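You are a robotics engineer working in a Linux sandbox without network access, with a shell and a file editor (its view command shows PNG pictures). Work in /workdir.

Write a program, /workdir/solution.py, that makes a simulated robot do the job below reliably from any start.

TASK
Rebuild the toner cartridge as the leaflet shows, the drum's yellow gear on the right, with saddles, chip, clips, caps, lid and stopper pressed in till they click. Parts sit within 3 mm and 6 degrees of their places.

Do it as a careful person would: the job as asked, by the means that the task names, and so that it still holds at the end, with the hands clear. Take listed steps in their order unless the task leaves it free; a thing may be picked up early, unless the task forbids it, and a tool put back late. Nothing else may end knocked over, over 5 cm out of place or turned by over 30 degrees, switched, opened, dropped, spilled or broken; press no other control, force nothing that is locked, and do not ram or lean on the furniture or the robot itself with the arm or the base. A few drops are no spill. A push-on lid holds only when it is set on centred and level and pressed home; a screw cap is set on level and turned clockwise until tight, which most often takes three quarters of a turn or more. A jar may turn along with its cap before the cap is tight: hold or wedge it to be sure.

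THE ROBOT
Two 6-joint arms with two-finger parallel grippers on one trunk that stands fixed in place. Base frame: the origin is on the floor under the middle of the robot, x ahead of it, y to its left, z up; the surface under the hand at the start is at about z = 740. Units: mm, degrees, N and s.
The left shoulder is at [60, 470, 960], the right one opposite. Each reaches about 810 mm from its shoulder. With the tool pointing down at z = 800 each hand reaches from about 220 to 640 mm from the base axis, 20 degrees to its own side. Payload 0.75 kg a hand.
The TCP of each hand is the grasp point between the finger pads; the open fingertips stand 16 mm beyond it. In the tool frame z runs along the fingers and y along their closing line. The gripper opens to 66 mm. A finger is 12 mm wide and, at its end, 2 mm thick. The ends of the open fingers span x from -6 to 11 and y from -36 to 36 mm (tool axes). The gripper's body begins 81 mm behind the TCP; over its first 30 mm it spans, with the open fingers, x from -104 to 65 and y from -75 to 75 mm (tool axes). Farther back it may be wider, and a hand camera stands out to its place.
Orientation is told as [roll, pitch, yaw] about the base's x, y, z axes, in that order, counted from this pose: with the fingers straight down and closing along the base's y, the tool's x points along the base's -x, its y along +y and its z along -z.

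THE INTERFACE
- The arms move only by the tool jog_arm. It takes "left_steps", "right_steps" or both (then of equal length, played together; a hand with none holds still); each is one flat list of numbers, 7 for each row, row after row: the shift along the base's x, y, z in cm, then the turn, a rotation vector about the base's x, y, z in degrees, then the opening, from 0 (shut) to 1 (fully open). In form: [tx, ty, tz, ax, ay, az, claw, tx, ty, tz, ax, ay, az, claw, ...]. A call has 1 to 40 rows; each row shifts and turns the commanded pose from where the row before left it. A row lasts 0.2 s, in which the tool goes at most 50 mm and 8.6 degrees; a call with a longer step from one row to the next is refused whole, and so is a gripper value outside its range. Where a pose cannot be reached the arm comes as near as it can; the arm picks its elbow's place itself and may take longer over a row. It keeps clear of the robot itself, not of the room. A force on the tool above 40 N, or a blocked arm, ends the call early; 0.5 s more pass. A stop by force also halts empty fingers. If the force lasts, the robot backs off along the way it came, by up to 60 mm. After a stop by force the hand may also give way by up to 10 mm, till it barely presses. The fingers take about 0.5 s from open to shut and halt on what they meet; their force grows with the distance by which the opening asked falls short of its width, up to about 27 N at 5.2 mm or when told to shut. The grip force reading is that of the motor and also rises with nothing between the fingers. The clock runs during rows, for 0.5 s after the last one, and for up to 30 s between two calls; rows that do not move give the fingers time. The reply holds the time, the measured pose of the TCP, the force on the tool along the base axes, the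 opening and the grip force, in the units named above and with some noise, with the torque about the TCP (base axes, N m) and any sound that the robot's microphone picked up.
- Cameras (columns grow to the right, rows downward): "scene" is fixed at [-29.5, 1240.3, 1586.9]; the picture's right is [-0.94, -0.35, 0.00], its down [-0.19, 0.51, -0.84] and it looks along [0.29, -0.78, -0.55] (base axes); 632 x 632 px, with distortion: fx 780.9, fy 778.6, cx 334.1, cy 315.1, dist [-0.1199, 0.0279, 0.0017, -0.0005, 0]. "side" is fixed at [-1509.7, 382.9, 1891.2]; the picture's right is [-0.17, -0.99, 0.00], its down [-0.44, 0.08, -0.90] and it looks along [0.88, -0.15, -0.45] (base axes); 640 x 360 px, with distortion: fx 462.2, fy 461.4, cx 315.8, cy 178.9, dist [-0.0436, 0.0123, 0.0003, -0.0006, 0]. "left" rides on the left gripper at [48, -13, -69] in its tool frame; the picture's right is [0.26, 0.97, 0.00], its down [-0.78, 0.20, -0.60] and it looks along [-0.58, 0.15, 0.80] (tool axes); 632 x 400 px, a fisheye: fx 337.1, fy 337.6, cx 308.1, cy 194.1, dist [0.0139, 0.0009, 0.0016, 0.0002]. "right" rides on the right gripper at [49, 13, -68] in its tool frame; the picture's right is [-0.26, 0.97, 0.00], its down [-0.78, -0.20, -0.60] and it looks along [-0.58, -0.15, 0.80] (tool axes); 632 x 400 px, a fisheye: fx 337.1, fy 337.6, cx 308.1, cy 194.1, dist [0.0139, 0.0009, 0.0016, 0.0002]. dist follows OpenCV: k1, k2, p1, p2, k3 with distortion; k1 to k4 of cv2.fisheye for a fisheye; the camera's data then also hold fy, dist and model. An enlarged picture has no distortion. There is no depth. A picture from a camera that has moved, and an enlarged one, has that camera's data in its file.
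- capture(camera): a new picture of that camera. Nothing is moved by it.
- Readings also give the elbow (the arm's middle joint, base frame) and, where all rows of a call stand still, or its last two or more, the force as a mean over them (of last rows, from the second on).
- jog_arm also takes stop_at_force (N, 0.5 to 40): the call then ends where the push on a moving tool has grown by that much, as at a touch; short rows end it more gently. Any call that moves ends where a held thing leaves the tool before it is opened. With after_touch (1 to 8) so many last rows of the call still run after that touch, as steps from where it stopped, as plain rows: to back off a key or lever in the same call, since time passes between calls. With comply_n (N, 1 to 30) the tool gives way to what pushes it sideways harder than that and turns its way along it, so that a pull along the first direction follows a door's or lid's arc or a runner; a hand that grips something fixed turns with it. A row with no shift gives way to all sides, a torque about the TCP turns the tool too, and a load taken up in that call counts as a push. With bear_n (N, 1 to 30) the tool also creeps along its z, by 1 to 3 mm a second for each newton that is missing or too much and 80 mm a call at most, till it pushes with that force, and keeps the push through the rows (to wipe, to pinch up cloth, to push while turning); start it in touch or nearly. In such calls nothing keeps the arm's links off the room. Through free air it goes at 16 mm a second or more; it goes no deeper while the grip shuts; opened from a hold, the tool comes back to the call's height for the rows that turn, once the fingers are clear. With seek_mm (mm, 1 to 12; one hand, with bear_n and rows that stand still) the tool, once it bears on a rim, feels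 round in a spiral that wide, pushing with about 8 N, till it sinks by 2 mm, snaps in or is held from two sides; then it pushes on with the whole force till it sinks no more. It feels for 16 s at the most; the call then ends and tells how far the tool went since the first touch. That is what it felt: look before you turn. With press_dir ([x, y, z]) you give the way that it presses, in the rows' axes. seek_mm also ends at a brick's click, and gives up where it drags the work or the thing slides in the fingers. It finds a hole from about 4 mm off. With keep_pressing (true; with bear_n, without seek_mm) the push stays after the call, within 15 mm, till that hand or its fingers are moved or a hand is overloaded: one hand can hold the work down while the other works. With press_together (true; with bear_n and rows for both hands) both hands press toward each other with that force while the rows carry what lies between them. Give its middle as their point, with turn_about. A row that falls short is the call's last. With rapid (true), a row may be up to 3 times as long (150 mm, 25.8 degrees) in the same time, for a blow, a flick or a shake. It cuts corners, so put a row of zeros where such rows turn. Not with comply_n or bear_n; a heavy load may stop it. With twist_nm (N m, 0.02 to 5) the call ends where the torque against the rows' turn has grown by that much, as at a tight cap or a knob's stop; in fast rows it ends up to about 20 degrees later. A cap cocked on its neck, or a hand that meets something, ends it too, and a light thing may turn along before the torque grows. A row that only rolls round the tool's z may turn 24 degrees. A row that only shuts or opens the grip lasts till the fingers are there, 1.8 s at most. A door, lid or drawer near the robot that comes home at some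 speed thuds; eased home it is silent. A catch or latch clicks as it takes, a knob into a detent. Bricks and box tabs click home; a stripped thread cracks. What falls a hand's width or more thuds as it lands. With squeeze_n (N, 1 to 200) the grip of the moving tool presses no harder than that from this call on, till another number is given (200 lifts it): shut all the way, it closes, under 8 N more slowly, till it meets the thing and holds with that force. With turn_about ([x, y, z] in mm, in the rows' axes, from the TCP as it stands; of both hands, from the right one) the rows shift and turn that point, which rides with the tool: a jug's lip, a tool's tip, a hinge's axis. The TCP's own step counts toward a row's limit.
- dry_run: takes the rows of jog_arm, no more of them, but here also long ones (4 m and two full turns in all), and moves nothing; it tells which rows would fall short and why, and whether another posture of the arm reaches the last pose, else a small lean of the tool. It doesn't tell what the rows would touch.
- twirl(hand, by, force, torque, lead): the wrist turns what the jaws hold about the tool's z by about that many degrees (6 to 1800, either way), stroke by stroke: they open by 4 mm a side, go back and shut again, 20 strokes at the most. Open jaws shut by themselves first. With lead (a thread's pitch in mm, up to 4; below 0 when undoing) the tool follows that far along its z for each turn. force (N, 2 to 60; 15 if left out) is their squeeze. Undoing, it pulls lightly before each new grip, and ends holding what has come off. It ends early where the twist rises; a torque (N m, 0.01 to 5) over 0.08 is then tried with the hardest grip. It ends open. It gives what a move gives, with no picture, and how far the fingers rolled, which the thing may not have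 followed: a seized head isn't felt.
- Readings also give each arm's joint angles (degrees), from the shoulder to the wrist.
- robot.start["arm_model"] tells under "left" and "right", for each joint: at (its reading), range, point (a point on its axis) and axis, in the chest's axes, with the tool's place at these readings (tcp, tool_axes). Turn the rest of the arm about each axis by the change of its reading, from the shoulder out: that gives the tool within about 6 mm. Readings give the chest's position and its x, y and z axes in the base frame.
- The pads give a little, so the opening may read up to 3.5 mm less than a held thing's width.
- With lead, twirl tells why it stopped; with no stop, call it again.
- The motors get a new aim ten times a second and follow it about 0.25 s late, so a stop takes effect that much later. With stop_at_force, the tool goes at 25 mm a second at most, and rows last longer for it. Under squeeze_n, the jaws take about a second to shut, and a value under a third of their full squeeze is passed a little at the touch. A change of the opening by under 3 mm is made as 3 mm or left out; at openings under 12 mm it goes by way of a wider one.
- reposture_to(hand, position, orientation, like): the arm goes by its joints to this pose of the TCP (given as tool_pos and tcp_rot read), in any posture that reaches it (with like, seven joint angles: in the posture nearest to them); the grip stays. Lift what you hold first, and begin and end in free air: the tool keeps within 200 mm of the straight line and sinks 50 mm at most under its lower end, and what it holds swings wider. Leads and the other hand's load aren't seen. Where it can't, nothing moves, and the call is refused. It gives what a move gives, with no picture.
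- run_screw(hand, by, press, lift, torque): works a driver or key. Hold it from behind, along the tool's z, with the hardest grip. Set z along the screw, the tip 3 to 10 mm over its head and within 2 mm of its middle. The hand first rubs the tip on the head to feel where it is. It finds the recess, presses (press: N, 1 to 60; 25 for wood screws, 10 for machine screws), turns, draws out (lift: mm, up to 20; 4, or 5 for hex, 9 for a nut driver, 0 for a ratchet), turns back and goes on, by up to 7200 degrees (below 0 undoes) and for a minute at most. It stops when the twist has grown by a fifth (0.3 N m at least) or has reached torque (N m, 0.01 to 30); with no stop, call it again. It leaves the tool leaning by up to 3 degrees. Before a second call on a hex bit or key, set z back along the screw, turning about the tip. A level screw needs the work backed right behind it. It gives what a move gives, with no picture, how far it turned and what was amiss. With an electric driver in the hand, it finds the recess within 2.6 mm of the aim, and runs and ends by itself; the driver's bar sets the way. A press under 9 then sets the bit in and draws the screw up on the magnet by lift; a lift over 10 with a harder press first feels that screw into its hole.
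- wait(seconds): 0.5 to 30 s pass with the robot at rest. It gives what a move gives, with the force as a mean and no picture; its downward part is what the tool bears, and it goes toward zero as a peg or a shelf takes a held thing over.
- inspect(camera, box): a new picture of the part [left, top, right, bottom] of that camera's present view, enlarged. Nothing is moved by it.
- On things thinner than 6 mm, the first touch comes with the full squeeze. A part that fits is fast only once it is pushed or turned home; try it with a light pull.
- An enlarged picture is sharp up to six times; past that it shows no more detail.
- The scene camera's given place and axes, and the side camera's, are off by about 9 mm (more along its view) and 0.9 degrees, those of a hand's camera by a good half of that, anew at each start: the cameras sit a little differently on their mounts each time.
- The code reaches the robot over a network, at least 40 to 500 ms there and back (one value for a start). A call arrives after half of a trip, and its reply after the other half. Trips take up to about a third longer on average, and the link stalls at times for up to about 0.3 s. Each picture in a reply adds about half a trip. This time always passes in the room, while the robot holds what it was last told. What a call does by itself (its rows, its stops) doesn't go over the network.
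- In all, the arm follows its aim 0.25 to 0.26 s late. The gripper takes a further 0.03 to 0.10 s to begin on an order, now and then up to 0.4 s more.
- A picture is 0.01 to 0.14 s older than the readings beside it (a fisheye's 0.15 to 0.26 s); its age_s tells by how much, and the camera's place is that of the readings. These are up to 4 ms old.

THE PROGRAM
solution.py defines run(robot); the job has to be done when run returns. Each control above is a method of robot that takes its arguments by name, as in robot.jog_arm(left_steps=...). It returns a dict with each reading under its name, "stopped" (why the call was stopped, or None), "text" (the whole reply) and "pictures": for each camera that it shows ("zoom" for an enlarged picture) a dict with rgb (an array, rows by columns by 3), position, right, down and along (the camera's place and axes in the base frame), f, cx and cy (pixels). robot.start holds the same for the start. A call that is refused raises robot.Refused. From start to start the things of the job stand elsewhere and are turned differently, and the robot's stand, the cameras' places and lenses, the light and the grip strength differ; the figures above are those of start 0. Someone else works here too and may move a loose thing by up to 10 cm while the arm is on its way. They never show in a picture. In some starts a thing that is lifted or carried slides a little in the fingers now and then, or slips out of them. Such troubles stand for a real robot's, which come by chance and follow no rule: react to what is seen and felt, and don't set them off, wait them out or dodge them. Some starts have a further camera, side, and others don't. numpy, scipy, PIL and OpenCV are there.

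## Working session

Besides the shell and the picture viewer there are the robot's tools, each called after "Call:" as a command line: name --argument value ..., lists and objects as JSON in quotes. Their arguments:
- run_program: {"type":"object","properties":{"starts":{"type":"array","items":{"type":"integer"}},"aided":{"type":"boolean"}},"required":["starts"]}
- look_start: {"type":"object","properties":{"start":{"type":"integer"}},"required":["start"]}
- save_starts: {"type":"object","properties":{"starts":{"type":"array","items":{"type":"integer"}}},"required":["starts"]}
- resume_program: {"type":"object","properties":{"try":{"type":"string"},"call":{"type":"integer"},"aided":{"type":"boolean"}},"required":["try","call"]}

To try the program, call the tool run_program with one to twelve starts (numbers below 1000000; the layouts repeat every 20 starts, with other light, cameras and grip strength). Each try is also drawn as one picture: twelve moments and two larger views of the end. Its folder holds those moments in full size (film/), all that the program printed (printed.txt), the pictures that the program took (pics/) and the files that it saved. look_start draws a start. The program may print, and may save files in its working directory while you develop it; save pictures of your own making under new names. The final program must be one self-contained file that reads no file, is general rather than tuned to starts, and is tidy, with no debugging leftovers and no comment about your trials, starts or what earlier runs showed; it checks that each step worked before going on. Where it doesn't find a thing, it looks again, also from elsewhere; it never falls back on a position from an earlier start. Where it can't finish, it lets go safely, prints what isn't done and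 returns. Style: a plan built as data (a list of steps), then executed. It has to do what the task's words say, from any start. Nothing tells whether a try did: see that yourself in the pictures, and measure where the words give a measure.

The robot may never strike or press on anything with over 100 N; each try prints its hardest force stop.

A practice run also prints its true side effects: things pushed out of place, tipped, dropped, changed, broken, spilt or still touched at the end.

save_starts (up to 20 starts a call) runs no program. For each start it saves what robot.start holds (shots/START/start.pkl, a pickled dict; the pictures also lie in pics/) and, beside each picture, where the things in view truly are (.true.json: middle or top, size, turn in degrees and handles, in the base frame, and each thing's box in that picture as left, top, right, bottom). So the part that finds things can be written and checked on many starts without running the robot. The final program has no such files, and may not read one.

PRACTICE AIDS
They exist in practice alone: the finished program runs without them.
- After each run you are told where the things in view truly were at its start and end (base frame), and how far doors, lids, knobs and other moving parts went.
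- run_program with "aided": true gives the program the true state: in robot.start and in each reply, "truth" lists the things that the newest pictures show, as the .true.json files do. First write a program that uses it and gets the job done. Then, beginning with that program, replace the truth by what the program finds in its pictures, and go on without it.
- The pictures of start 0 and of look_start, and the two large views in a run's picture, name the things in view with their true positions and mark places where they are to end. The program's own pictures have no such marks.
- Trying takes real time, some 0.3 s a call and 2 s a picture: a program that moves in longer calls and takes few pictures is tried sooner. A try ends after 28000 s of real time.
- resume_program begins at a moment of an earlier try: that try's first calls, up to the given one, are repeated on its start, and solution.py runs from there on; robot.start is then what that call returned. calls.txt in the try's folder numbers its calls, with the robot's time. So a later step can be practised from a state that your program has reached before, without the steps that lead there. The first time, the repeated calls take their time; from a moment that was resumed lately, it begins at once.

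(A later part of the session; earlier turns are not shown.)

```bash
cd /workdir; cat dev/src/70_senses.py; sed -n 1,75p dev/src/30_parts.py
```

```text
# ---------------------------------------------------------------- calibrating and finding

# The shell's pose in the frame of an arm's camera, at these joint readings.
Sight = namedtuple('Sight', 'arm reading local')
WORKTOP = np.array([(180, -580), (740, 580)])


def flat(pose):
    """The pose set level on the table."""
    return shift(*pose[:2, 3], TABLE) @ turn(Z * heading(pose[:, 0]))


def spun(pose, pivot, angle):
    return moved_about(pose, pivot, np.r_[0, 0, 0, 0, 0, angle])


def likeness(part, shot, pose, found):
    """How like that part a fitted thing looks, by the share of its edges that was found and by its colours."""
    unlike = shot.colour_match(part.solid, pose, part.kind.unlike) if part.kind.unlike else 0
    return found + 0.4 * shot.colour_match(part.solid, pose) - unlike


def matches(part, guesses, shot, reach, most, *known):
    """Scores and poses of a thing that lies on something, fitted from the best guesses and from any known poses."""
    solid, long = part.solid, part.kind.long
    fits = [fit(solid, pose, [shot], (5, 5, 1.5, 0.3, 0.3, 3 if long else 8), 4 if long else 2)
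            for pose in [*known, *slide(solid, guesses, shot, reach)[:most]]]
    LOG('      matches', np.array([(found, shot.colour_match(solid, pose)) for pose, found in fits]).ravel())
    return [(likeness(part, shot, pose, found), pose) for pose, found in fits]


def leaning(part, pose, shot):
    """The score and the pose of a thing that lies about so, but with one side up on a neighbour."""
    solid, long, middle = part.solid, part.kind.long, apply(pose, part.solid.middle)
    axes = np.array([pose[:3, 0], -pose[:3, 0]]) if long else about(Z, 60)[:, :3, 0]
    guesses = [moved_about(pose, middle, np.r_[0, 0, 0, axis * angle]) for axis in axes for angle in (0, 16, 32)]
    guesses = [shift(Z * (solid.bottom(pose) - solid.bottom(guess))) @ guess for guess in guesses]
    fits = [fit(solid, guess, [shot], (5, 5, 4, 10, 10, 8), 4 if long else 2) for guess in slide(solid, guesses, shot, 8)[:4]]
    return max(((likeness(part, shot, *result), result[0]) for result in fits), key=itemgetter(0), default=(0, pose))


class Senses(Rig):
    """The rig, able to learn its own errors and to find the things."""

    def measure_mount(self, arm):
        """Find where the camera truly sits on the hand, from the look of the fingers."""
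        edges = FingerEdges(arm.gap)
        for _ in range(4):
            tool = arm.tool
            shot = self.shoot(arm, apply(tool, edges.rows[::8, :3]))
            shot.screens = []
            ray = unit(apply(tool, edges.middle) - shot.eye)
            guesses = slide(edges, [shift(ray * d) @ tool for d in range(-15, 16, 3)], shot, 16, ray)
            seen, found = max((fit(edges, pose, [shot], (9, 9, 9, 0.4, 0.4, 0.4), 2.5) for pose in guesses[:3]),
                              key=itemgetter(1))
            LOG('mount', arm.hand, found, (inv(seen) @ shot.camera)[:3, 3] - arm.mount[:3, 3])
            if found > 0.75:
                arm.mount = arm.seen_mount = inv(seen) @ shot.camera
                return
            self.travel(arm, shift(60, 70 * arm.side, 0) @ tool)
        raise Trouble('the %s camera does not show the fingers' % arm.hand)

    def scan(self, low, high, times):
        """Wide pictures that show each spot of this stretch of the table so many times, as far as they can."""
        def spots(pitch):
            return np.array([(low[0] + (high[0] - low[0]) * u, low[1] + (high[1] - low[1]) * v, TABLE)
                             for u in spaced(high[0] - low[0], pitch) for v in spaced(high[1] - low[1], pitch)])

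        cells, options, shots = spots(30), [], []
        for arm, spot in product(self.arms, spots(130)):
            poses, strain = self.viewpoints(arm, spot, (330,), (0, 20))
            for pose in self.random.permutation(poses[strain < 1])[:14]:
                view = View(arm.lens, pose @ arm.mount, fingers(pose, FULL_GAP, 4))
                options.append((arm, pose, view.sees(cells) & (unit(view.eye - cells)[:, 2] > 0.68)))
        wanted, chosen = np.full(len(cells), times), []
        while options and len(chosen) < 14:
            arm, pose, seen = options.pop(np.argmax([(wanted[seen] ** 2).sum() for _, _, seen in options]))
            if (wanted[seen] ** 2).sum() < max(2, len(cells) / 60):
                break
            if not touches(arm.bodies(arm.solve(pose), FULL_GAP), self.obstacles(), 20):
                wanted = np.maximum(wanted - seen, 0)
                chosen.append((arm, pose))
        for arm in self.arms:
            for pose in sorted((pose for a, pose in chosen if a is arm), key=lambda pose: arm.solve(pose)[5]):
                self.look_from(arm, pose)
                shots.append(self.shoot(arm, but=[self.shell, self.rack, *self.parts]))
            self.park(arm)
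        return shots

    def shell_in(self, shot, guesses, doubt):
        """The shell's pose as one shot has it when the camera's own is doubt mm off, and how well it fits."""
        solid = self.shell.solid
        ray = unit(apply(guesses[0], solid.middle) - shot.eye)
        spread = (-1, -0.5, 0, 0.5, 1) if doubt > 6 else (0,)
        guesses = [moved_about(pose, apply(pose, solid.middle), np.r_[ray * far / 2, ray * roll / 7] * doubt)
                   for pose in guesses for far in spread for roll in spread]
        fits = [fit(solid, pose, [shot], (20, 20, 20, 5, 5, 5), 5) for pose in slide(solid, guesses, shot, doubt + 5, ray)[:4]]
        pose, _ = max(fits, key=itemgetter(1), default=(guesses[0], 0))
        return fit(solid, pose, [shot], (20, 20, 20, 5, 5, 5), 2.5)

    def shell_anywhere(self, arm):
        """Find the shell wherever it stands in the view of an arm's camera."""
        shell = self.shell
        _, pose = sightings(shell.solid, shell.kind.rests[0], [self.shoot(arm, but=[shell])], 1)[0]
        shot = self.shoot(arm, bounds(shell.solid, pose, 25))
        flipped = spun(pose, apply(pose, shell.solid.middle), 180)
        return max((self.shell_in(shot, [guess], 35) for guess in (pose, flipped)), key=itemgetter(1))

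    def calibrate(self):
        """Find the joints' offsets and the shell, from pictures of the shell in many postures."""
        shell, (left, right), sights = self.shell, self.arms, []
        for arm in self.arms:
            self.park(arm)
        for arm in self.arms:
            self.measure_mount(arm)
        shell.pose = None
        shell.pose = sightings(shell.solid, shell.kind.rests[0], self.scan((330, -300), (680, 300), 1), 1)[0][1]
        for arm, wanted in ((left, 7), (right, 7), (left, 8)):
            failed = []
            while (good := sum(sight.arm is arm for sight in sights)) < wanted:
                def sameness(arm, poses):
                    postures = failed + [sight.reading for sight in sights if sight.arm is arm]
                    gaps = [np.linalg.norm((arm.solve(poses) - q) / (25, 30, 40, 45, 40, 90), axis=1) for q in postures]
                    return sum(4 * np.exp(-gap ** 2 / 3) for gap in gaps)

                leans = (0, 20, 35, 48) if good else (0, 20, 30)
                self.face([arm], apply(shell.pose, grid_over(Z * 25, 110, 45)), (240, 300), leans, [shell], sameness, 0.75)
                shot = self.shoot(arm, bounds(shell.solid, shell.pose, 10 if good > 2 else 30))
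                pose, found = self.shell_in(shot, [shell.pose], (45, 30, 20, 10)[min(good, 3)]) if sights else (None, 0)
                if found < 0.5:
                    pose, found = self.shell_anywhere(arm)
                LOG('calib', arm.hand, found, arm.angles, step_between(shell.pose, pose))
                if found < 0.5:
                    failed.append(arm.reading)
                    if len(failed) > 4:
                        raise Trouble('the %s camera cannot make out the shell' % arm.hand)
                    continue
                sights.append(Sight(arm, arm.reading, inv(shot.camera) @ pose))
                if self.solve_offsets(sights, pose) > 6:
                    raise Trouble('the shell has been moved')
            self.park(arm)

    def solve_offsets(self, sights, latest):
        """Set the joint offsets, the cameras' slight turns and the shell's pose that explain the sights best.
        Returns the worst misfit in mm."""
        def unpack(x):
            errors = {arm: (e[:6], moved_about(arm.seen_mount, FingerEdges.middle, np.r_[0, 0, 0, e[6:]]))
                      for arm, e in zip(self.arms, x[3:].reshape(2, 9))}
            return shift(x[0], x[1], TABLE) @ turn(Z * x[2]), errors

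        def misfits(pose, errors):
            return np.array([step_between(pose, arm.forward(reading + errors[arm][0]) @ errors[arm][1] @ local)
                             for arm, reading, local in sights])

        def residuals(x):
            seen = misfits(*unpack(x)) / (0.7, 0.7, 0.7, 0.25, 0.25, 0.2)
            soften = (1 + (seen ** 2).sum(1, keepdims=True) / 12) ** -0.35
            return np.r_[(seen * soften).ravel(), x[3:] / np.tile((0.6, 0.8, 0.8, 2, 2, 3, 0.2, 0.2, 0.2), 2)]

        start = np.r_[latest[:2, 3], heading(latest[:, 0]), np.ravel([np.r_[arm.offset, 0, 0, 0] for arm in self.arms])]
        self.shell.pose, errors = unpack(least_squares(residuals, start).x)
        for arm in self.arms:
            arm.aim = arm.aim + errors[arm][0] - arm.offset
            arm.offset, arm.mount = errors[arm]
        LOG('  solved', [a.offset for a in self.arms], np.linalg.norm(misfits(self.shell.pose, errors)[:, :3], axis=1).max(), np.sqrt((misfits(self.shell.pose, errors) ** 2).mean(0)))
        return np.linalg.norm(misfits(self.shell.pose, errors)[:, :3], axis=1).max()

    def survey(self):
        """Find the table's edge, the rack, the parts, and whatever else stands at the back."""
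        shots = self.scan(*WORKTOP, 2)
        DUMP('survey', shots)
        self.edge = table_edge(shots) + 6
        self.background = [UNKNOWN._replace(pose=shift(self.shell.middle[0] - 480, 0, 0))]
        _, self.rack.pose = sightings(self.rack.solid, self.rack.kind.rests[0], shots, 1)[0]
        self.rack.pose, _ = fit(self.rack.solid, self.rack.pose, shots, (8, 8, 0.1, 0.05, 0.05, 4), 10)
        LOG('edge', self.edge, 'rack', self.rack.middle, _)
        for part in self.parts[::-1]:
            if part.kind.striking:
                self.search(part, shots)
        self.covered = sum(chart(shots, TABLE, ['table', 'shade']).values()) < 0.4
        self.outline_background()
        for part in sorted(self.parts, key=lambda part: (not part.kind.long, part.solid.pieces[0].paint == 'pale')):
            if not part.kind.striking:
                self.search(part, shots)

    def outline_background(self):
        """What covers the back of the table and is no thing of the job is kept clear of, as a wall."""
        cells = table_cells(TABLE + 2)
        for solid, pose, _ in self.things():
            local = apply(inv(pose), cells)
            self.covered &= ((local < solid.low - 28) | (local > solid.high + 28)).any(1).reshape(CELLS)
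        crowded = self.covered.reshape(CELLS[0] // 8, 8, -1, 4).mean((1, 3)) > 0.45
        corners = CORNER + CELL * np.argwhere(crowded[:-1] & crowded[1:]) * (8, 4)
        corners = [(x, y) for x, y in corners if x > 520 and abs(y) < 480]
        fronts = {y: max(min(x for x, beside in corners if 0 <= k * (beside - y) < 65) for k in (-1, 1)) for _, y in corners}
        pieces = [prism(1, y - 3, y + 13, [(x - 14, TABLE), (900, TABLE), (900, 990), (x + 40, 990)]) for y, x in fronts.items()]
        self.background = [Body(Solid(pieces, 200), np.eye(4))] if pieces else []
        LOG('background', {int(y): int(x) for y, x in sorted(fronts.items())[::3]})

    def search(self, part, shots):
        """Look closely at the likeliest places in these shots till the part is found there."""
        kind, part.pose = part.kind, None
        cells = table_cells(TABLE + 2).reshape(*CELLS, 3)
        allowed = (cells[..., 0] > self.edge) & (cells[..., 0] < 760) & (np.abs(cells[..., 1]) < 580)
        if self.background and not kind.striking:
            allowed &= [clearance(row, self.background) > 20 for row in cells]
        known, least, candidates, tried = self.things([self.rack]), 0.45 if kind.long else 0.08, [], []
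        for rest in kind.rests[:2] + part.upsets:
            for score, pose in sightings(kind.solid, rest, shots, 4, known, allowed):
                merit, pose = self.laid(kind, pose, shots) if kind.long else (0, pose)
                candidates.append((score + merit, pose))
        for score, pose in sorted(candidates, key=lambda candidate: -candidate[0]):
            middle = apply(pose, kind.solid.middle)
            if score > least and len(tried) < 6 and all(np.linalg.norm(middle - other) > 12 for other in tried):
                tried.append(middle)
                part.pose = pose
                LOG('candidate', kind.name, score, middle)
                if self.examine(part):
                    return True
                part.pose = None
        return False

    def examine(self, part):
        """Look closely at where the part should lie, and from other sides while it is in doubt how; whether it is there."""
        long, sides = part.kind.long, []

        def side(arm, poses):
            return unit((poses @ arm.mount)[..., :2, 3] - part.middle[:2])

        def sameness(arm, poses):
            return sum(3 * (side(arm, poses) @ other) ** 2 for other in sides)

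        for _ in range(2):
            arm = self.face(self.arms, bounds(part.solid, part.pose, 2 if long else 12), (260, 320) if long else (170, 210),
                            (0, 15, 30) if long else (20, 32), [part], sameness, 0.85 if long else 0.99)
            lead = arm and self.recognise(part, self.shoot(arm, bounds(part.solid, part.pose, 20), [part]))
            if lead is None:
                break
            sides.append(side(arm, arm.tool))
            if lead > 0.06:
                break
        part.sure = bool(sides)
        return part.sure

    def recognise(self, part, shot):
        """Fit the part to a shot in the way of lying that fits best. Returns its lead over any other, or None.
        A way that looks the same all round has but one guess, so it is tried again where the best fit has the part."""
        def fitted(likely, guesses, most, *known):
            return [(score + likely, score, shift(Z * apply(guesses[0] - pose, solid.middle)[2]) @ pose)
                    for score, pose in matches(part, guesses, shot, 14, most, *known)]

        def best():
            return max(results, key=itemgetter(0), default=(0, 0, part.pose))

        kind, solid = part.kind, part.solid
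        if kind.long:
            spot = shift(*part.middle[:2], 0) @ turn(Z * heading(part.pose[:, 0]))
            poses = [part.pose] + [spot @ rest for rest in part.upsets and kind.rests + part.upsets]
            ways = [(0, [spun(pose, part.middle, half + angle) for angle in (0, -3, 3)]) for pose in poses for half in (0, 180)]
        else:
            spot = shift(*part.middle[:2], solid.bottom(part.pose) - TABLE)
            ways = [(0.1 * (k < 2), spot @ kind.turnings(rest, 140 / solid.radius)) for k, rest in enumerate(kind.rests)]
        results = [result for way in ways for result in fitted(*way, 1 if kind.long else 4)]
        for likely, guesses in ways:
            if len(guesses) == 1:
                results += fitted(likely, guesses, 0, shift(*apply(best()[2] - guesses[0], solid.middle)[:2], 0) @ guesses[0])
        rank, score, pose = best()
        lead = rank - max((other for other, _, rival in results if not kind.alike(pose, rival)), default=0)
        if 0.3 < score < 0.75 and (tilted := leaning(part, pose, shot))[0] > 0.9:
            LOG('  leaning', score, tilted[0], step_between(pose, tilted[1]))
            score, pose = tilted
        LOG('  recognise', kind.name, score, lead, apply(pose, solid.middle), pose[2, :3], round(heading(pose[:, 0])))
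        DUMP('recognise', (kind.name, shot, part.pose, pose))
        if score > (0.62 if kind.long else 0.72):
            part.pose = pose
            return lead

    def last_look(self, part, arm):
        """Fit the part, lying as it did, to a shot from the hand that is about to take it."""
        shot = self.shoot(arm, bounds(part.solid, part.pose, 14))
        step = 2 if part.kind.long else 7
        guesses = [spun(part.pose, part.middle, angle) for angle in (0, -step, step)]
        score, pose = max(matches(part, guesses, shot, 9, 3, part.pose),
                          key=lambda result: result[0] - 0.015 * distance(part.solid, result[1], part.pose))
        LOG('  last look', part.name, score, step_between(part.pose, pose))
        DUMP('recognise', (part.name, shot, part.pose, pose))
        if score < 0.6:
            raise Trouble('the %s is not where it was' % part.name)
        part.pose = pose

    def look_across(self, part, arm):
        """Fit a part that the other hand holds out to a shot from the hand that is about to take it."""
        shot = self.shoot(arm, bounds(part.solid, part.pose, 14))
        beside = slide(part.solid, [part.pose], shot, 9, unit(part.middle - shot.eye))
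        pose, found = best_fit(Model(part.solid, part.pose, (4, 4, 4, 2, 2, 2)), beside, [shot], 3)
        LOG('  look across', found, step_between(part.pose, pose))
        DUMP('recognise', (part.name, shot, part.pose, pose))
        if found > 0.5:
            part.pose, arm.twin.grasp = pose, inv(pose) @ arm.twin.tool

    def share_on_rack(self, pose):
        """How much of a roller's length is over the rack."""
        local = apply(inv(self.rack.pose) @ pose, np.outer(np.linspace(-110, 110, 11), X))
        return (np.abs(local[:, :2]) < (87, 106)).all(1).mean()

    def settled(self, kind, pose):
        """How a thing is likeliest to lie when it has come down from this pose."""
        rest = kind.rests[int(kind.rolls and self.share_on_rack(pose) > 0)]
        return shift(*apply(pose, kind.solid.middle)[:2], 0) @ turn(Z * heading(pose[:, 0])) @ rest

    def laid(self, kind, pose, shots):
        """Fit a long part to wide shots; returns how likely it is to lie so, and its pose.
        A roller is likeliest to lie on the rack, else on the table, or it leans from the one to the other."""
        pose, found = fit(kind.solid, pose, shots, (8, 8, 0.1, 0.05, 0.05, 3), 8)
        share = kind.rolls and self.share_on_rack(pose)
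        if 0 < share < 0.5:
            pose, found = fit(kind.solid, pose, shots, (8, 8, 6, 3, 3, 3), 8)
            return found, pose
        supported = abs(self.settled(kind, pose)[2, 3] - pose[2, 3]) < RACK / 2
        return found + supported * (0.2 if share else 0.1), pose

    def find_shell(self):
        """Take a close look at the shell where it should stand or, failing that, where wide pictures suggest.
        Returns the arm that looked."""
        shell = self.shell
        for attempt in range(3):
            if attempt:
                shell.pose = sightings(shell.solid, shell.kind.rests[0], self.scan((250, -330), (680, 330), 1), 1)[0][1]
            shell.pose = flat(shell.pose)
            leans = (0, 15, 30) if attempt else (0, 15)
            arm = self.face(self.arms, apply(shell.pose, grid_over(Z * 25, 120, 55)), (260, 320), leans, [shell])
            if arm:
                pose, found = (self.shell_anywhere(arm) if attempt else
                               self.shell_in(self.shoot(arm, bounds(shell.solid, shell.pose, 20)), [shell.pose], 10))
                LOG('find shell', found, step_between(shell.pose, pose))
                if found > 0.5:
                    shell.pose, shell.sure = flat(pose), True
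                    return arm
        raise Trouble('the shell is nowhere to be seen')
# ---------------------------------------------------------------- the things of the job
# Each is drawn as it sits in the cartridge: x to the right, y from the front to the back, z up.

def shell_pieces():
    def tower(x0, x1, y0, y1, front, back, knee, top):
        return prism(0, x0, x1, [(y0, 4), (y1, 4), (y1, knee), (y1 - back, top), (y0 + front, top), (y0, knee)])

    def pocket(x, y, half_x, half_y, wall, top):
        def section(middle, half, k):
            return [(middle + k * (half + out), z) for out, z in ((0, 4), (wall, 4), (wall, top), (1, top), (0, top - 1.6))]
        return ([prism(1, y - half_y - wall, y + half_y + wall, section(x, half_x, k)) for k in (-1, 1)]
                + [prism(0, x - half_x, x + half_x, section(y, half_y, k)) for k in (-1, 1)])

    end = [box(122, 132, -58.1, -37, 4, 21.8), tower(122, 132, -37, -21.3, 0, 2, 37, 40),
           box(122, 132, -21.3, -12.5, 4, 28), tower(122, 132, -12.5, 0.75, 2, 2, 37, 40),
           box(122, 132, 0.75, 7.55, 4, 24), tower(122, 132, 7.55, 16.7, 2, 0, 37, 40),
           box(122, 132, 16.7, 20.1, 4, 30), box(129, 132, 20.1, 58.3, 4, 32),
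           tower(117.4, 129, 22.1, 35.85, 0, 2.5, 20, 24), box(117.4, 129, 35.85, 42.6, 4, 13),
           tower(117.4, 129, 42.6, 55.25, 2.5, 0, 20, 24), box(105.85, 118.2, -54.7, -42.3, 4, 29.8),
           rod(2, 29.8, 41, 2.1, at=(112, -48.5), shiny=True), *pocket(108, -27.95, 6.25, 7.25, 2.6, 9)]
    end += [rod(2, 40, 47, 2.3, at=(127.5, y), taper=0.9) for y in (-28.9, 12.2)]
    end += [box(x - 0.5, x + 0.5, -58.1, 20.1, 4, 5) for x in (16.1, 48.3, 80.5)]
    rest = [box(-132, 132, -60.8, 58.3, 0.4, 4), box(-132, 132, -60.8, -58.1, 4, 21.8), box(-129, 129, 20.1, 22.1, 4, 32),
            box(-129, 129, 55.25, 58.3, 4, 32), box(-85.9, -53.8, -77.1, -60.8, 0.4, 4),
            *pocket(-69.85, -69.05, 10.3, 4.3, 3, 12)]
    return [p._replace(paint='black') for p in mirrored(end) + rest]


def saddle_pieces(paint):
    prong = prism(0, -6, 6, [(3.4, 9.5), (7, 9.5), (7, 15), (4.85, 15), (3.4, 12.9)], paint)
    return [box(-6, 6, -7, 7, 0, 9.5, paint), *mirrored([prong], 1)]


SHAPES = {
    'shell': shell_pieces(),
    'rack': [box(-85, 85, -104, 104, 0, 4, 'wood'), *mirrored([box(63, 77, -100, 100, 4, 20)._replace(shiny=True)])],
    'white saddle': saddle_pieces('pale'),
    'blue saddle': saddle_pieces('blue'),
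    'chip': [box(-10, 10, -3.9, 3.9, 0, 22, 'green'), *mirrored(mirrored([box(1.5, 7.6, -4.05, -3.9, 11, 19.1)]), 1)],
    'charge roller': [rod(0, -100.7, 100.7, 6, 'black'), rod(0, -114, 114, 3, shiny=True)],
    'developer roller': [rod(0, -113, 113, 7, 'brown'), *mirrored([rod(0, 113, 121.2, 6.7, 'white')]),
                         rod(0, -131, 131, 3, shiny=True)],
    'drum': [rod(0, -113, 113, 12, 'teal'), rod(0, 113, 121.2, 11.6, 'yellow'), rod(0, -121.2, -113, 12, 'black'),
             rod(0, -131, 131, 4, shiny=True)],
    'auger': [rod(0, -112.5, 112.5, 4.6, 'white'), *mirrored([rod(0, 112.5, 115.5, 6.3, 'white')]),
              rod(0, -127, 127, 2.9, 'white')],
    'lid': [box(-128.6, 128.6, -16.2, 16.2, 0, 5, 'black'), box(-132, 132, -19, 19, 5, 9, 'black'),
            box(-32, 32, -7, 7, 9, 21, 'blue'), box(-102, -58, -8, 8, 9, 9.1, 'white'),
            rod(2, 9, 9.1, 12.5, at=(85, 0)), rod(2, 9.1, 9.2, 7.3, at=(85, 0))],
    'wiper': [box(-120, 120, -9, 9, 0, 2, 'pale'), box(-94.7, 94.7, -9, -7.4, 2, 12), box(-104, 104, 9, 17.8, 0, 1.9, 'amber'),
              *mirrored([rod(2, 2, 2.1, 3.2, at=(112, 0))])],
    'stopper': [rod(2, 0, 6, 7, 'red'), rod(2, 6, 8.5, 11, 'red'), rod(2, 8.5, 20, 8, 'red'), rod(2, 20, 21, 8, 'red', taper=1)],
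    'cap': [box(-6, 6, -26, 26, 0, 7.8, 'grey'), box(-5.7, 5.7, -25.7, 25.7, 7.8, 11.6, 'grey'),
            rod(2, 11.6, 18.5, 2.4, 'grey'), rod(2, 18.5, 20, 2.4, 'grey', taper=0.9),
            *mirrored([rod(2, -0.1, 0, 2.9, at=(0, 20.6))], 1)],
    'clip': [rod(2, 0, 9, 6.55, 'yellow'), rod(2, 9, 12, 6.45, 'yellow'), rod(2, 12, 13, 6.45, 'yellow', taper=1),
             rod(2, -0.1, 0, 2.8)],
    'cover': [box(-134, 134, -24, 24, 7, 9.5, 'orange'), *mirrored([box(-116, 116, 22, 24, 0, 7, 'orange')], 1),
              *mirrored([rod(2, 9.5, 9.6, 3.2, at=(127.5, 0))])],
}
RACK = 16.0


def upright(up):
    """The turn that brings a direction to the vertical."""
    up = unit(np.array(up, float))
    axis = np.cross(up, Z) if abs(up[2]) < 1 else X
    return turn(unit(axis) * np.degrees(np.arccos(up[2])))


def about(axis, step, through=(0, 0, 0)):
    return np.array([shift(through) @ turn(axis * a) @ shift(-np.array(through)) for a in np.arange(0, 360, step)])


class Kind:
```

```bash
cd /workdir; cat dev/src/80_hands.py | sed -n 1,135p; echo ......; sed -n 280,545p dev/src/80_hands.py; cat dev/src/90_plan.py
```

```text
# ---------------------------------------------------------------- taking, leaving and fitting

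TIP = np.array([[3, 0, 14.0]])
STANDING = (4, 4, 0.7, 0.2, 0.2, 1)
COMPASS = about(Z, 30)[:, :3, 0]
# Where beside its seat, as the pictures have it, a part is tried in turn.
TRIES = [(0, 0), (0, 0), (1, 0), (-1, 0), (0, 1), (0, -1)]


class Hands(Planner):
    """The rig, able to move things."""
    under_way = None

    def room(self, part, tool, width):
        """How wide the fingers may open round a part there."""
        around = self.obstacles([] if part is self.shell else [part])
        plays = (play for play, margin in ((12, 3), (9, 2.5), (7, 2), (5, 1))
                 if not touches(fingers(shift(Z * margin) @ tool, width + play), around, margin))
        return min(FULL_GAP, width + next(plays, 3.5))

    def has_room(self, arm, tool):
        """Whether the hand, as it holds a part, can be there at a pinch."""
        bodies = [b._replace(margin=b.margin / 2 - 0.5) for b in arm.bodies(arm.solve(tool), arm.gap + 1)]
        return arm.strain(tool) < np.inf and not touches(bodies, self.obstacles([arm.held]))

    def move(self, arm, goal, pace=8.0):
        arm.follow(arm.line(arm.tool, goal, pace))

    def close_in(self, arm, goal, way):
        """Go on along the way to the goal; returns how far short of it the fingertips stay."""
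        def short():
            return (apply(goal, TIP) - apply(arm.tool, TIP))[0] @ way

        arm.advance(way * short())
        for _ in range(2):
            if 1 < short() < 6:
                arm.advance(way * min(short(), 3))
        LOG('    close in', short(), (apply(arm.tool, TIP) - apply(goal, TIP))[0])
        return short()

    def doubt_around(self, part, within):
        """What lies so near a part will have to be looked at anew."""
        self.things()
        for other in self.parts:
            if other.pose is not None and touches([other.body], [part.body], within):
                other.sure = False

    def give_way(self, arm, part):
        """Something unforeseen has stopped the hand at a part: any neighbour may have been moved there."""
        arm.relax()
        self.doubt_around(part, 100)
        raise Trouble('the hand met something at the %s' % part.name)

    def take(self, part, transfer):
        """Close the hand on a part, after a last look at it from just above."""
        arm, grasp, planned = transfer.arm, transfer.grasp, part.pose
        if not arm.twin.held:
            self.park(arm.twin)
        arm.opening, part.sure = self.room(part, planned @ grasp, transfer.width), False
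        self.travel(arm, planned @ grasp @ shift(-Z * BACK))
        (self.look_across if arm.twin.held else self.last_look)(part, arm)
        goal = part.pose @ grasp
        LOG('  take', part.name, arm.hand, arm.opening, step_between(planned @ grasp, goal))
        arm.approach(goal @ shift(-Z * 20), goal[:3, 2], TIP, 0.9)
        if self.close_in(arm, goal, goal[:3, 2]) > 3:
            self.give_way(arm, part)
        self.close_on(arm, part, transfer.width)
        LOG('    gripped', arm.gap, transfer.width, step_between(goal, arm.tool))
        arm.held, arm.grasp = part, grasp @ shift((inv(goal) @ arm.tool)[:3, 3] * (1, 0, 1))

    def close_on(self, arm, part, width):
        arm.grip(0)
        if not max(width - 3.5, 0.5) < arm.gap < width + 2:
            self.release(arm, part, max(arm.gap, width))
            raise Trouble('the fingers missed the %s' % part.name)

    def release(self, arm, part, width):
        self.things()
        arm.held = None
        arm.grip(self.room(part, arm.tool, width))
        self.move(arm, arm.tool @ shift(-Z * 15), 4)
        self.move(arm, arm.tool @ shift(Z * (15 - BACK)))

    def in_hand(self, arm, shots):
        """A model of the held part as the shots have it between the fingers, where it may have slid or turned."""
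        def slid(pose, xs, zs, tilts):
            return [tool @ moved_about(inv(tool) @ pose, TIP[0], np.array([x, 0, z, 0, tilt, 0]))
                    for x, z, tilt in product(xs, zs, tilts)]

        part, tool = arm.held, arm.tool
        model = Model(part.solid, tool @ inv(arm.grasp), (2.5, 0.7, 1.5, 1.5, 4, 1.5), tool[:3, :3])
        if part.kind.long:
            pose, found = best_fit(model, slid(model.pose, [0], [0], (-2.5, 2.5)), shots, 3)
            if found < 0.7:
                pose, _ = best_fit(model, [pose, *slid(model.pose, [0], (-3, 0, 3), np.arange(-10, 11, 2.5))], shots, 3)
            pose, found = best_fit(model, [pose @ shift(X * x) for x in (-8, -4, 0, 4, 8)], shots, 3)
        else:
            pose, found = best_fit(model, [], shots, 3)
            if found < 0.7:
                pose, found = best_fit(model, [pose, *slid(model.pose, (-4, 0, 4), (-5, 0, 3), range(-60, 61, 15))], shots, 3)
        pinched = touches(fingers(tool, arm.gap), [Body(part.solid, pose)], 3)
        LOG('    in hand', part.name, found, step_between(inv(tool) @ model.pose @ shift(part.solid.middle), inv(tool) @ pose @ shift(part.solid.middle)), arm.gap, pinched)
        DUMP('hand', [(part.name, shot, model.pose, pose) for shot in shots])
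        return model._replace(pose=pose) if found > 0.35 and pinched else model

    def check_grasp(self, arm):
        self.things()
        part = arm.held
        shots = [self.shoot(arm, bounds(part.solid, part.pose, 8))] + (self.close_ups(arm, part) if part.kind.long else [])
        arm.grasp = inv(self.in_hand(arm, shots).pose) @ arm.tool

    def put_down(self, part, transfer):
        """Leave the held part on the table: as planned, or as it hangs if it is too far askew in the fingers."""
        arm, planned = transfer.arm, transfer.end @ transfer.grasp
        self.travel(arm, shift(Z * LIFT) @ planned)
        self.check_grasp(arm)
        goal = transfer.end @ arm.grasp
        part.sure = self.has_room(arm, goal)
        if not part.sure:
            hanging = part.solid.bottom(transfer.end) - part.solid.bottom(planned @ inv(arm.grasp))
            goal = shift(Z * max(hanging, 1)) @ planned
        arm.approach(shift(Z * 9) @ goal, -Z, TIP, 3)
        if self.close_in(arm, shift(-Z) @ goal, -Z) > 6.5 and transfer.end is not transfer.start:
            self.give_way(arm, part)
        self.release(arm, part, transfer.width)
        part.pose = shift(*(part.middle - apply(transfer.end, part.solid.middle))[:2], 0) @ transfer.end

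    def shell_near(self, shot):
        """The shell's pose in a shot that shows some of it, from about where it should be."""
        shell = Model(self.shell.solid, self.shell.pose, STANDING)
        turned = [spun(shell.pose, self.shell.middle, angle) for angle in (-1.5, 0, 1.5)]
        pose, found = best_fit(shell, slide(shell.solid, turned, shot, 10)[:2], [shot], 2.5)
        if found < 0.68:
            beside = shell.pose @ about(Z, 60) @ shift(X * 3) @ inv(about(Z, 60))
            pose, _ = best_fit(shell._replace(pose=pose), beside, [shot], 2.5)
......
                shot.camera = shell.pose @ inv(self.shell_near(shot)) @ shot.camera
            return shots

        def rated(pose, shots, reach):
            for within in (reach, 2.5):
                pose, found = fit(solid, pose, shots, (6, 6, 8, 10, 10, 10), within)
            body, others = [Body(solid, pose)], self.things([part])
            rests_there = touches(body, [shell.body], 3) and not touches(body, others, -3) and not touches(others, body, -3)
            return rests_there * np.mean([likeness(part, shot, pose, found) for shot in shots]), pose

        kind, solid, shell, eyes = part.kind, part.solid, self.shell, self.onlookers(self.shell)
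        wide = look_at(bounds(shell.solid, shell.pose, 25))
        near = (clearance(table_cells(TABLE + 2), [Body(FOOTPRINT, shell.pose)]) < 30).reshape(CELLS)
        guesses = [pose for rest, height in product(kind.rests[:2 - kind.long] + part.upsets, (4, 16, 28, 40))
                   for _, pose in sightings(solid, shift(Z * height) @ rest, wide, 2, (), near)]
        score, pose = max((rated(guess, wide, 8) for guess in [shell.pose @ part.seat, *guesses]), key=itemgetter(0))
        LOG('  in shell', part.name, len(eyes), score, apply(pose, solid.middle))
        DUMP('recognise', [(part.name, shot, None, pose) for shot in wide])
        if score > 0.6:
            close = look_at(bounds(solid, pose, 36))
            spread = (5, 7, 10, 10, 5, 3) if kind.long else (1, 1, 1, 100, 100, 100)
            for steps in self.random.normal(0, spread, (3, 700, 6)):
                guesses = [pose @ moved_about(np.eye(4), solid.middle, step) for step in steps]
                for shot, most in zip(close, (80, 16)):
                    guesses = [pose, *slide(solid, guesses, shot, 5)[:most]]
                score, pose = max((rated(guess, close, 4) for guess in guesses), key=itemgetter(0))
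                LOG('  in shell', score, apply(pose, solid.middle), pose[2, :3])
            DUMP('recognise', [(part.name, shot, None, pose) for shot in close])
        if score > 0.8:
            part.pose, part.sure = pose, True
            self.mark(part, not part.push and self.in_seat(part))
        return part.sure

    def locate(self, part):
        """Find a part again: where it was, round about there, all over the table, and in the shell."""
        def search_table(stretch):
            return self.search(part, self.scan(*stretch, 2))

        looks, reach = [partial(search_table, WORKTOP), partial(self.search_shell, part)], 110 + part.solid.radius
        if part.pose is not None:
            round_about = np.clip(part.middle[:2] + [[-reach], [reach]], *WORKTOP)
            looks = looks[1:] * self.at_shell(part) + [partial(self.examine, part), partial(search_table, round_about)] + looks
        if not any(look() for look in looks):
            raise Trouble('the %s is nowhere to be seen' % part.name)
        self.outline_background()

    def catch_up(self):
        """Find whatever may not be where it was last seen."""
        if not self.shell.sure:
            self.find_shell()
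        for part in self.parts:
            if not part.sure and not part.fitted:
                self.locate(part)

    def mark(self, part, fitted):
        """A part that is fitted counts as a piece of the shell."""
        part.fitted = fitted
        self.shell.solid = Solid(SHAPES['shell'] + [p._replace(a=apply(other.seat, p.a), b=apply(other.seat, p.b))
                                                    for other in self.parts if other.fitted for p in other.solid.pieces], 1.5)

    def press(self, arm, part, lead, blocked=lambda: False):
        """Push a part straight down, ever harder till it clicks, unless it is blocked above its guide."""
        contact = arm.tool
        for force in range(4, part.push + 1, 4):
            felt = np.linalg.norm(arm.reply[arm.hand + '_contact_force'])
            if self.latched(part) or felt > 31 or force > 8 and blocked():
                break
            self.things()
            level = shift(Z * (arm.tool - contact)[2, 3]) @ contact
            arm.command([arm.solve(level) + lead + arm.yielding(part.middle, -Z * force)] * 3)
            LOG('    press', force, (apply(arm.tool, TIP) - apply(contact, TIP))[0], np.array(arm.reply[arm.hand + '_contact_force']), arm.gap)

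    def push_home(self, part, yaws):
        """Press on a part that stands in its place with the shut fingertips, turned whichever of these ways is easiest."""
        def tool(hold, height):
            return self.shell.pose @ part.seat @ part.button @ shift(Z * height) @ hold @ shift(-3, 0, -16)

        holds = [(arm, lean, yaw @ turn(np.r_[lean, 0]) @ DOWN) for arm in self.arms for yaw in yaws
                 for lean in np.array([(0, 0), (10, 0), (-10, 0), (0, 10), (0, -10), (20, 0), (-20, 0)])]
        for arm, _, hold in sorted(holds, key=lambda h: h[0].strain(tool(h[2], 0)) + np.abs(h[1]).sum() / 20):
            if (arm.strain(tool(hold, 0)) < np.inf and not cramped(arm, tool(hold, -25), 0)
                    and not touches(arm.bodies(arm.solve(tool(hold, 7)), 0), self.obstacles(), 1)):
                self.park(arm.twin)
                arm.opening, part.pose = 0, self.shell.pose @ part.seat
                self.travel(arm, tool(hold, LIFT))
                self.shell.pose = self.shell_near(self.shoot(arm, bounds(part.solid, part.pose, 36)))
                arm.approach(tool(hold, 10), -Z, TIP, 0.8)
                lead = arm.aim - arm.angles
                arm.advance(-Z * 9)
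                self.press(arm, part, lead)
                LOG('  pushed home', part.name, self.latched(), (inv(tool(hold, 0)) @ arm.tool)[:3, 3])
                self.move(arm, tool(hold, LIFT), 6)
                return

    def secure(self, part):
        """Press this part and then its neighbours till all have clicked."""
        clicking = [other for other in self.parts if other.fitted and other.push]
        nearest = sorted(clicking, key=lambda other: np.linalg.norm(other.seat - part.seat))[:3]
        for other, yaws in product(nearest, (TWICE, turn(Z * 90) @ TWICE)):
            self.push_home(other, yaws)
            if self.latched():
                return
        self.mark(nearest[0], False)
        raise Trouble('the %s does not click home' % nearest[0].name)

    def lift(self, part, transfer):
        self.under_way = part, transfer
        self.take(part, transfer)
        self.move(transfer.arm, shift(Z * LIFT) @ transfer.arm.tool, 6)
        self.check_grasp(transfer.arm)

    def convey(self, part, transfer):
        """Lift a thing and leave it in its seat or on the table."""
        self.lift(part, transfer)
        (self.insert if transfer.final else self.put_down)(part, transfer)
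        self.under_way = None

    def turn_over(self, part, first, second):
        """Pass a part from hand to hand and lay it down the right way up."""
        self.lift(part, first)
        self.travel(first.arm, first.end @ first.arm.grasp)
        self.things()
        self.take(part, second)
        self.under_way = part, second
        self.release(first.arm, part, first.width)
        self.park(first.arm)
        self.put_down(part, second)
        self.under_way, part.sure = None, False

    def drag(self, part, transfer):
        """Slide a thing over the table."""
        self.under_way = part, transfer
        self.take(part, transfer)
        self.move(transfer.arm, transfer.end @ transfer.grasp, 6)
        self.release(transfer.arm, part, transfer.width)
        self.under_way = None

    def rake(self, part, ways):
        """Push a part over the table with the shut fingertips, the first of these ways that is free; whether that was done."""
        around, others = self.obstacles([part]), self.things([part]) + self.background
        for way, length, lean, yaw, arm in product(ways, (70, 40), (20, 30, 40, 0, 55), TWICE, self.arms):
            behind = part.middle - way * (20 + ((part.middle - apply(part.pose, part.solid.corners)) @ way).max())
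            hold = turn(np.cross(Z, way) * lean) @ turn(Z * heading(way)) @ yaw @ DOWN @ shift(-3, 0, -16)
            start = shift(*behind[:2], TABLE + 2 + lean / 12) @ hold
            stroke = np.array([shift(way * far + Z * high) @ start
                               for far, high in ((0, LIFT), (0, 0), (length + 12, 0), (length, LIFT))])
            if (all(self.free(part, shift(way * far) @ part.pose, others, margin) for far, margin in ((length, 10), (20, 0)))
                    and arm.strain(stroke).max() < np.inf and self.clear(arm, list(arm.solve(stroke)), 1, around, 0)
                    and not touches(fingers(start, 0), [part.body], 2)):
                LOG('rake', part.name, way, length, lean, arm.hand)
                self.park(arm.twin)
                self.doubt_around(part, 15)
                arm.opening = 0
                self.travel(arm, stroke[3])
                self.move(arm, stroke[0])
                arm.approach(shift(Z * 12) @ start, -Z, TIP, 3)
                self.close_in(arm, start, -Z)
                arm.follow(arm.line(start, stroke[2], 4), trust=0)
                LOG('  raked', step_between(stroke[2], arm.tool))
                self.move(arm, stroke[3])
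                part.pose = shift(way * length) @ part.pose
                return True
        return False

    def budge(self, part, direct=False):
        """Carry a part on its way, or else push it into the open; whether either could be done."""
        if transfer := self.next_transfer(part, direct):
            self.convey(part, transfer)
            return True
        return self.rake(part, COMPASS[np.argsort(-clearance(part.middle + 55 * COMPASS, self.things([part])))])

    def slide_away(self, part):
        """Slide the shell away from a part; whether it had a free way."""
        shell, others = self.shell, self.things([self.shell])
        places = [shift(way * length) @ shell.pose for way in COMPASS for length in (45, 25)]
        places.sort(key=lambda place: -clearance(part.middle[None], [Body(FOOTPRINT, place)])[0])
        return any(not touches(others, self.track(place)[1:], 1) and self.free(shell, place, self.background, 15)
                   and self.bring_shell(place, shell.kind, self.drag) for place in places[:10])

    def forward(self, part, direct):
        """Bring a part one move nearer to its seat. A long flat one that is hard to get at is first drawn toward the robot.
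        From one that is hemmed in, its neighbours are moved away, the nearest first."""
        if part.upsets and part.pose[2, 2] < 0.5 and (transfers := self.handover(part)):
            self.turn_over(part, *transfers)
            return
        long_and_flat = part.kind.long and not part.kind.rolls
        if long_and_flat and Stand(self.arms, part.kind, part.pose, self.obstacles([part])).easiest() > 4:
            across = unit(np.cross(Z, part.pose[:3, 0]))
            if self.rake(part, [-np.sign(across[0]) * across]):
                return
        if self.budge(part, direct):
            return
        near = [other for other in [self.shell, *self.parts]
                if other is not part and not other.fitted and touches([part.body], [other.body], 30)]
        for other in sorted(near, key=lambda other: clearance(part.middle[None], [other.body])[0]):
            if self.slide_away(part) if other is self.shell else self.budge(other):
                self.catch_up()
                if self.budge(part):
                    return
        part.pose, part.sure = None, False
        raise Trouble('no grasp takes the %s from where it lies to its place' % part.name)

    def bring_shell(self, place, kind, means):
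        """Take the shell to a place by these means; whether a hand could."""
        shell, around = self.shell, self.obstacles([self.shell])
        start, end = (Stand(self.arms, kind, pose, around + [Body(shell.solid, pose)]) for pose in (shell.pose, place))
        start.shun(shell.failed)
        _, chain = cheapest_chain(start, [], end, True)
        LOG('bring shell', _, shell.pose[:3, 3], place[:3, 3])
        if chain:
            means(shell, self.transfer_of(kind, chain)._replace(final=False))
            self.find_shell()
        return bool(chain)

    def position_shell(self):
        """Have the shell at its workplace, after clearing its way."""
        self.place = self.workplace()
        if self.place is not self.shell.pose:
            for part in self.parts * 2:
                if not part.fitted and touches([part.body], self.track(self.place), 10):
                    self.forward(part, direct=False)
                    self.catch_up()
            stopover = self.stopover(self.place)
            self.bring_shell(stopover, self.shell.kind, self.drag)
            if stopover is not self.place:
                self.bring_shell(self.place, HANGING_SHELL, self.convey)
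            self.place = self.shell.pose

    def install(self, part):
        """Bring a part into its seat, by way of the table if it has to be taken anew, and see that all stays there."""
        for _ in range(8):
            self.catch_up()
            missing = [other for other in self.parts[:self.parts.index(part) + 1] if not other.fitted]
            if not self.latched():
                self.secure(part)
            elif missing:
                self.position_shell()
                self.forward(missing[0], direct=True)
            else:
                return
        raise Trouble('the %s does not come to lie as it should' % part.name)

    def recover(self):
        """After trouble: put back what is still held, and draw the hands up from the table."""
        part, transfer = self.under_way or (None, None)
        if part and part.push and self.latched(part):
            self.mark(part, True)
        for arm in self.arms:
            arm.grip(arm.opening)
            standing = arm.held is self.shell and (arm.tool @ inv(arm.grasp))[2, 3] < TABLE + 5
            if arm.held and (arm.gap < 0.5 or part.fitted or standing):
                part.fallen |= arm.gap < 0.5
                self.release(arm, part, transfer.width)
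                part.pose = part.pose if part.fitted else self.settled(part.kind, part.pose)
            if apply(arm.tool, TIP)[0, 2] < TABLE + 110:
                self.move(arm, shift(Z * LIFT) @ arm.tool if arm.held else arm.tool @ shift(-Z * BACK), 6)
        if part:
            if transfer.arm.held:
                self.put_down(part, transfer._replace(end=transfer.start))
                part.sure = False
            part.failed.append(transfer)
        self.under_way, self.shell.sure = None, False

    def withdraw(self):
        for arm in self.arms:
            self.park(arm)
# ---------------------------------------------------------------- the job

Step = namedtuple('Step', 'name action tries')


def leaflet():
    """The parts in the leaflet's order, each with its seat in the shell."""
    return [
        Part('chip', (-69.85, -69.05, 4), entry=9, push=24),
        Part('white saddle', (-108, -27.95, 4), entry=5, push=28),
        Part('blue saddle', (108, -27.95, 4), entry=5, push=28),
        Part('charge roller', (0, -27.95, 16.5), entry=8.5),
        Part('developer roller', (0, 4.15, 27), entry=20),
        Part('drum', (0, -16.9, 32), entry=20, drop=5),
        Part('auger', (0, 39.2, 16), entry=19, drop=11),
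        Part('lid', (0, 38.7, 27), entry=5, push=36),
        Part('wiper', (0, -48.5, 29.8), entry=11.2),
        Part('stopper', (85, 38.7, 30), entry=6, push=32),
        Part('cap', (-127.5, -8.35, 40.2), entry=7, push=24, button=(0, 8, 12)),
        Part('cap', (127.5, -8.35, 40.2), entry=7, push=24, button=(0, 8, 12)),
        Part('clip', (-112, -48.5, 31.8), entry=9, push=28),
        Part('clip', (112, -48.5, 31.8), entry=9, push=28),
        Part('cover', (0, -8.35, 45.8), entry=7.6),
    ]


def plan_for(hands):
    return [Step('calibrate the arms on the shell', hands.calibrate, 3),
            Step('look the table over', hands.survey, 3),
            *[Step('fit the ' + part.name, partial(hands.install, part), 12) for part in hands.parts],
            Step('draw the hands back', hands.withdraw, 3)]


def succeeds(step, hands):
    """Try a step till it works, recovering after each trouble, refused call or fit that finds nothing to work on."""
    for attempt in range(step.tries):
        try:
            if attempt:
                hands.recover()
            step.action()
            return True
        except (Trouble, hands.robot.Refused, ValueError, IndexError) as trouble:
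            print('%s: %s' % (step.name, trouble))
    return False


def execute(plan, hands):
    """Take the steps in turn. If one fails for good, let go and take only the last, which clears the hands."""
    for k, step in enumerate(plan):
        if not succeeds(step, hands):
            succeeds(Step('let go', hands.recover, 3), hands)
            succeeds(plan[-1], hands)
            print('Not done: %s.' % ', '.join(rest.name for rest in plan[k:-1] or [step]))
            return
    print('The cartridge is rebuilt.')


def run(robot):
    hands = Hands(robot, leaflet())
    execute(plan_for(hands), hands)
```

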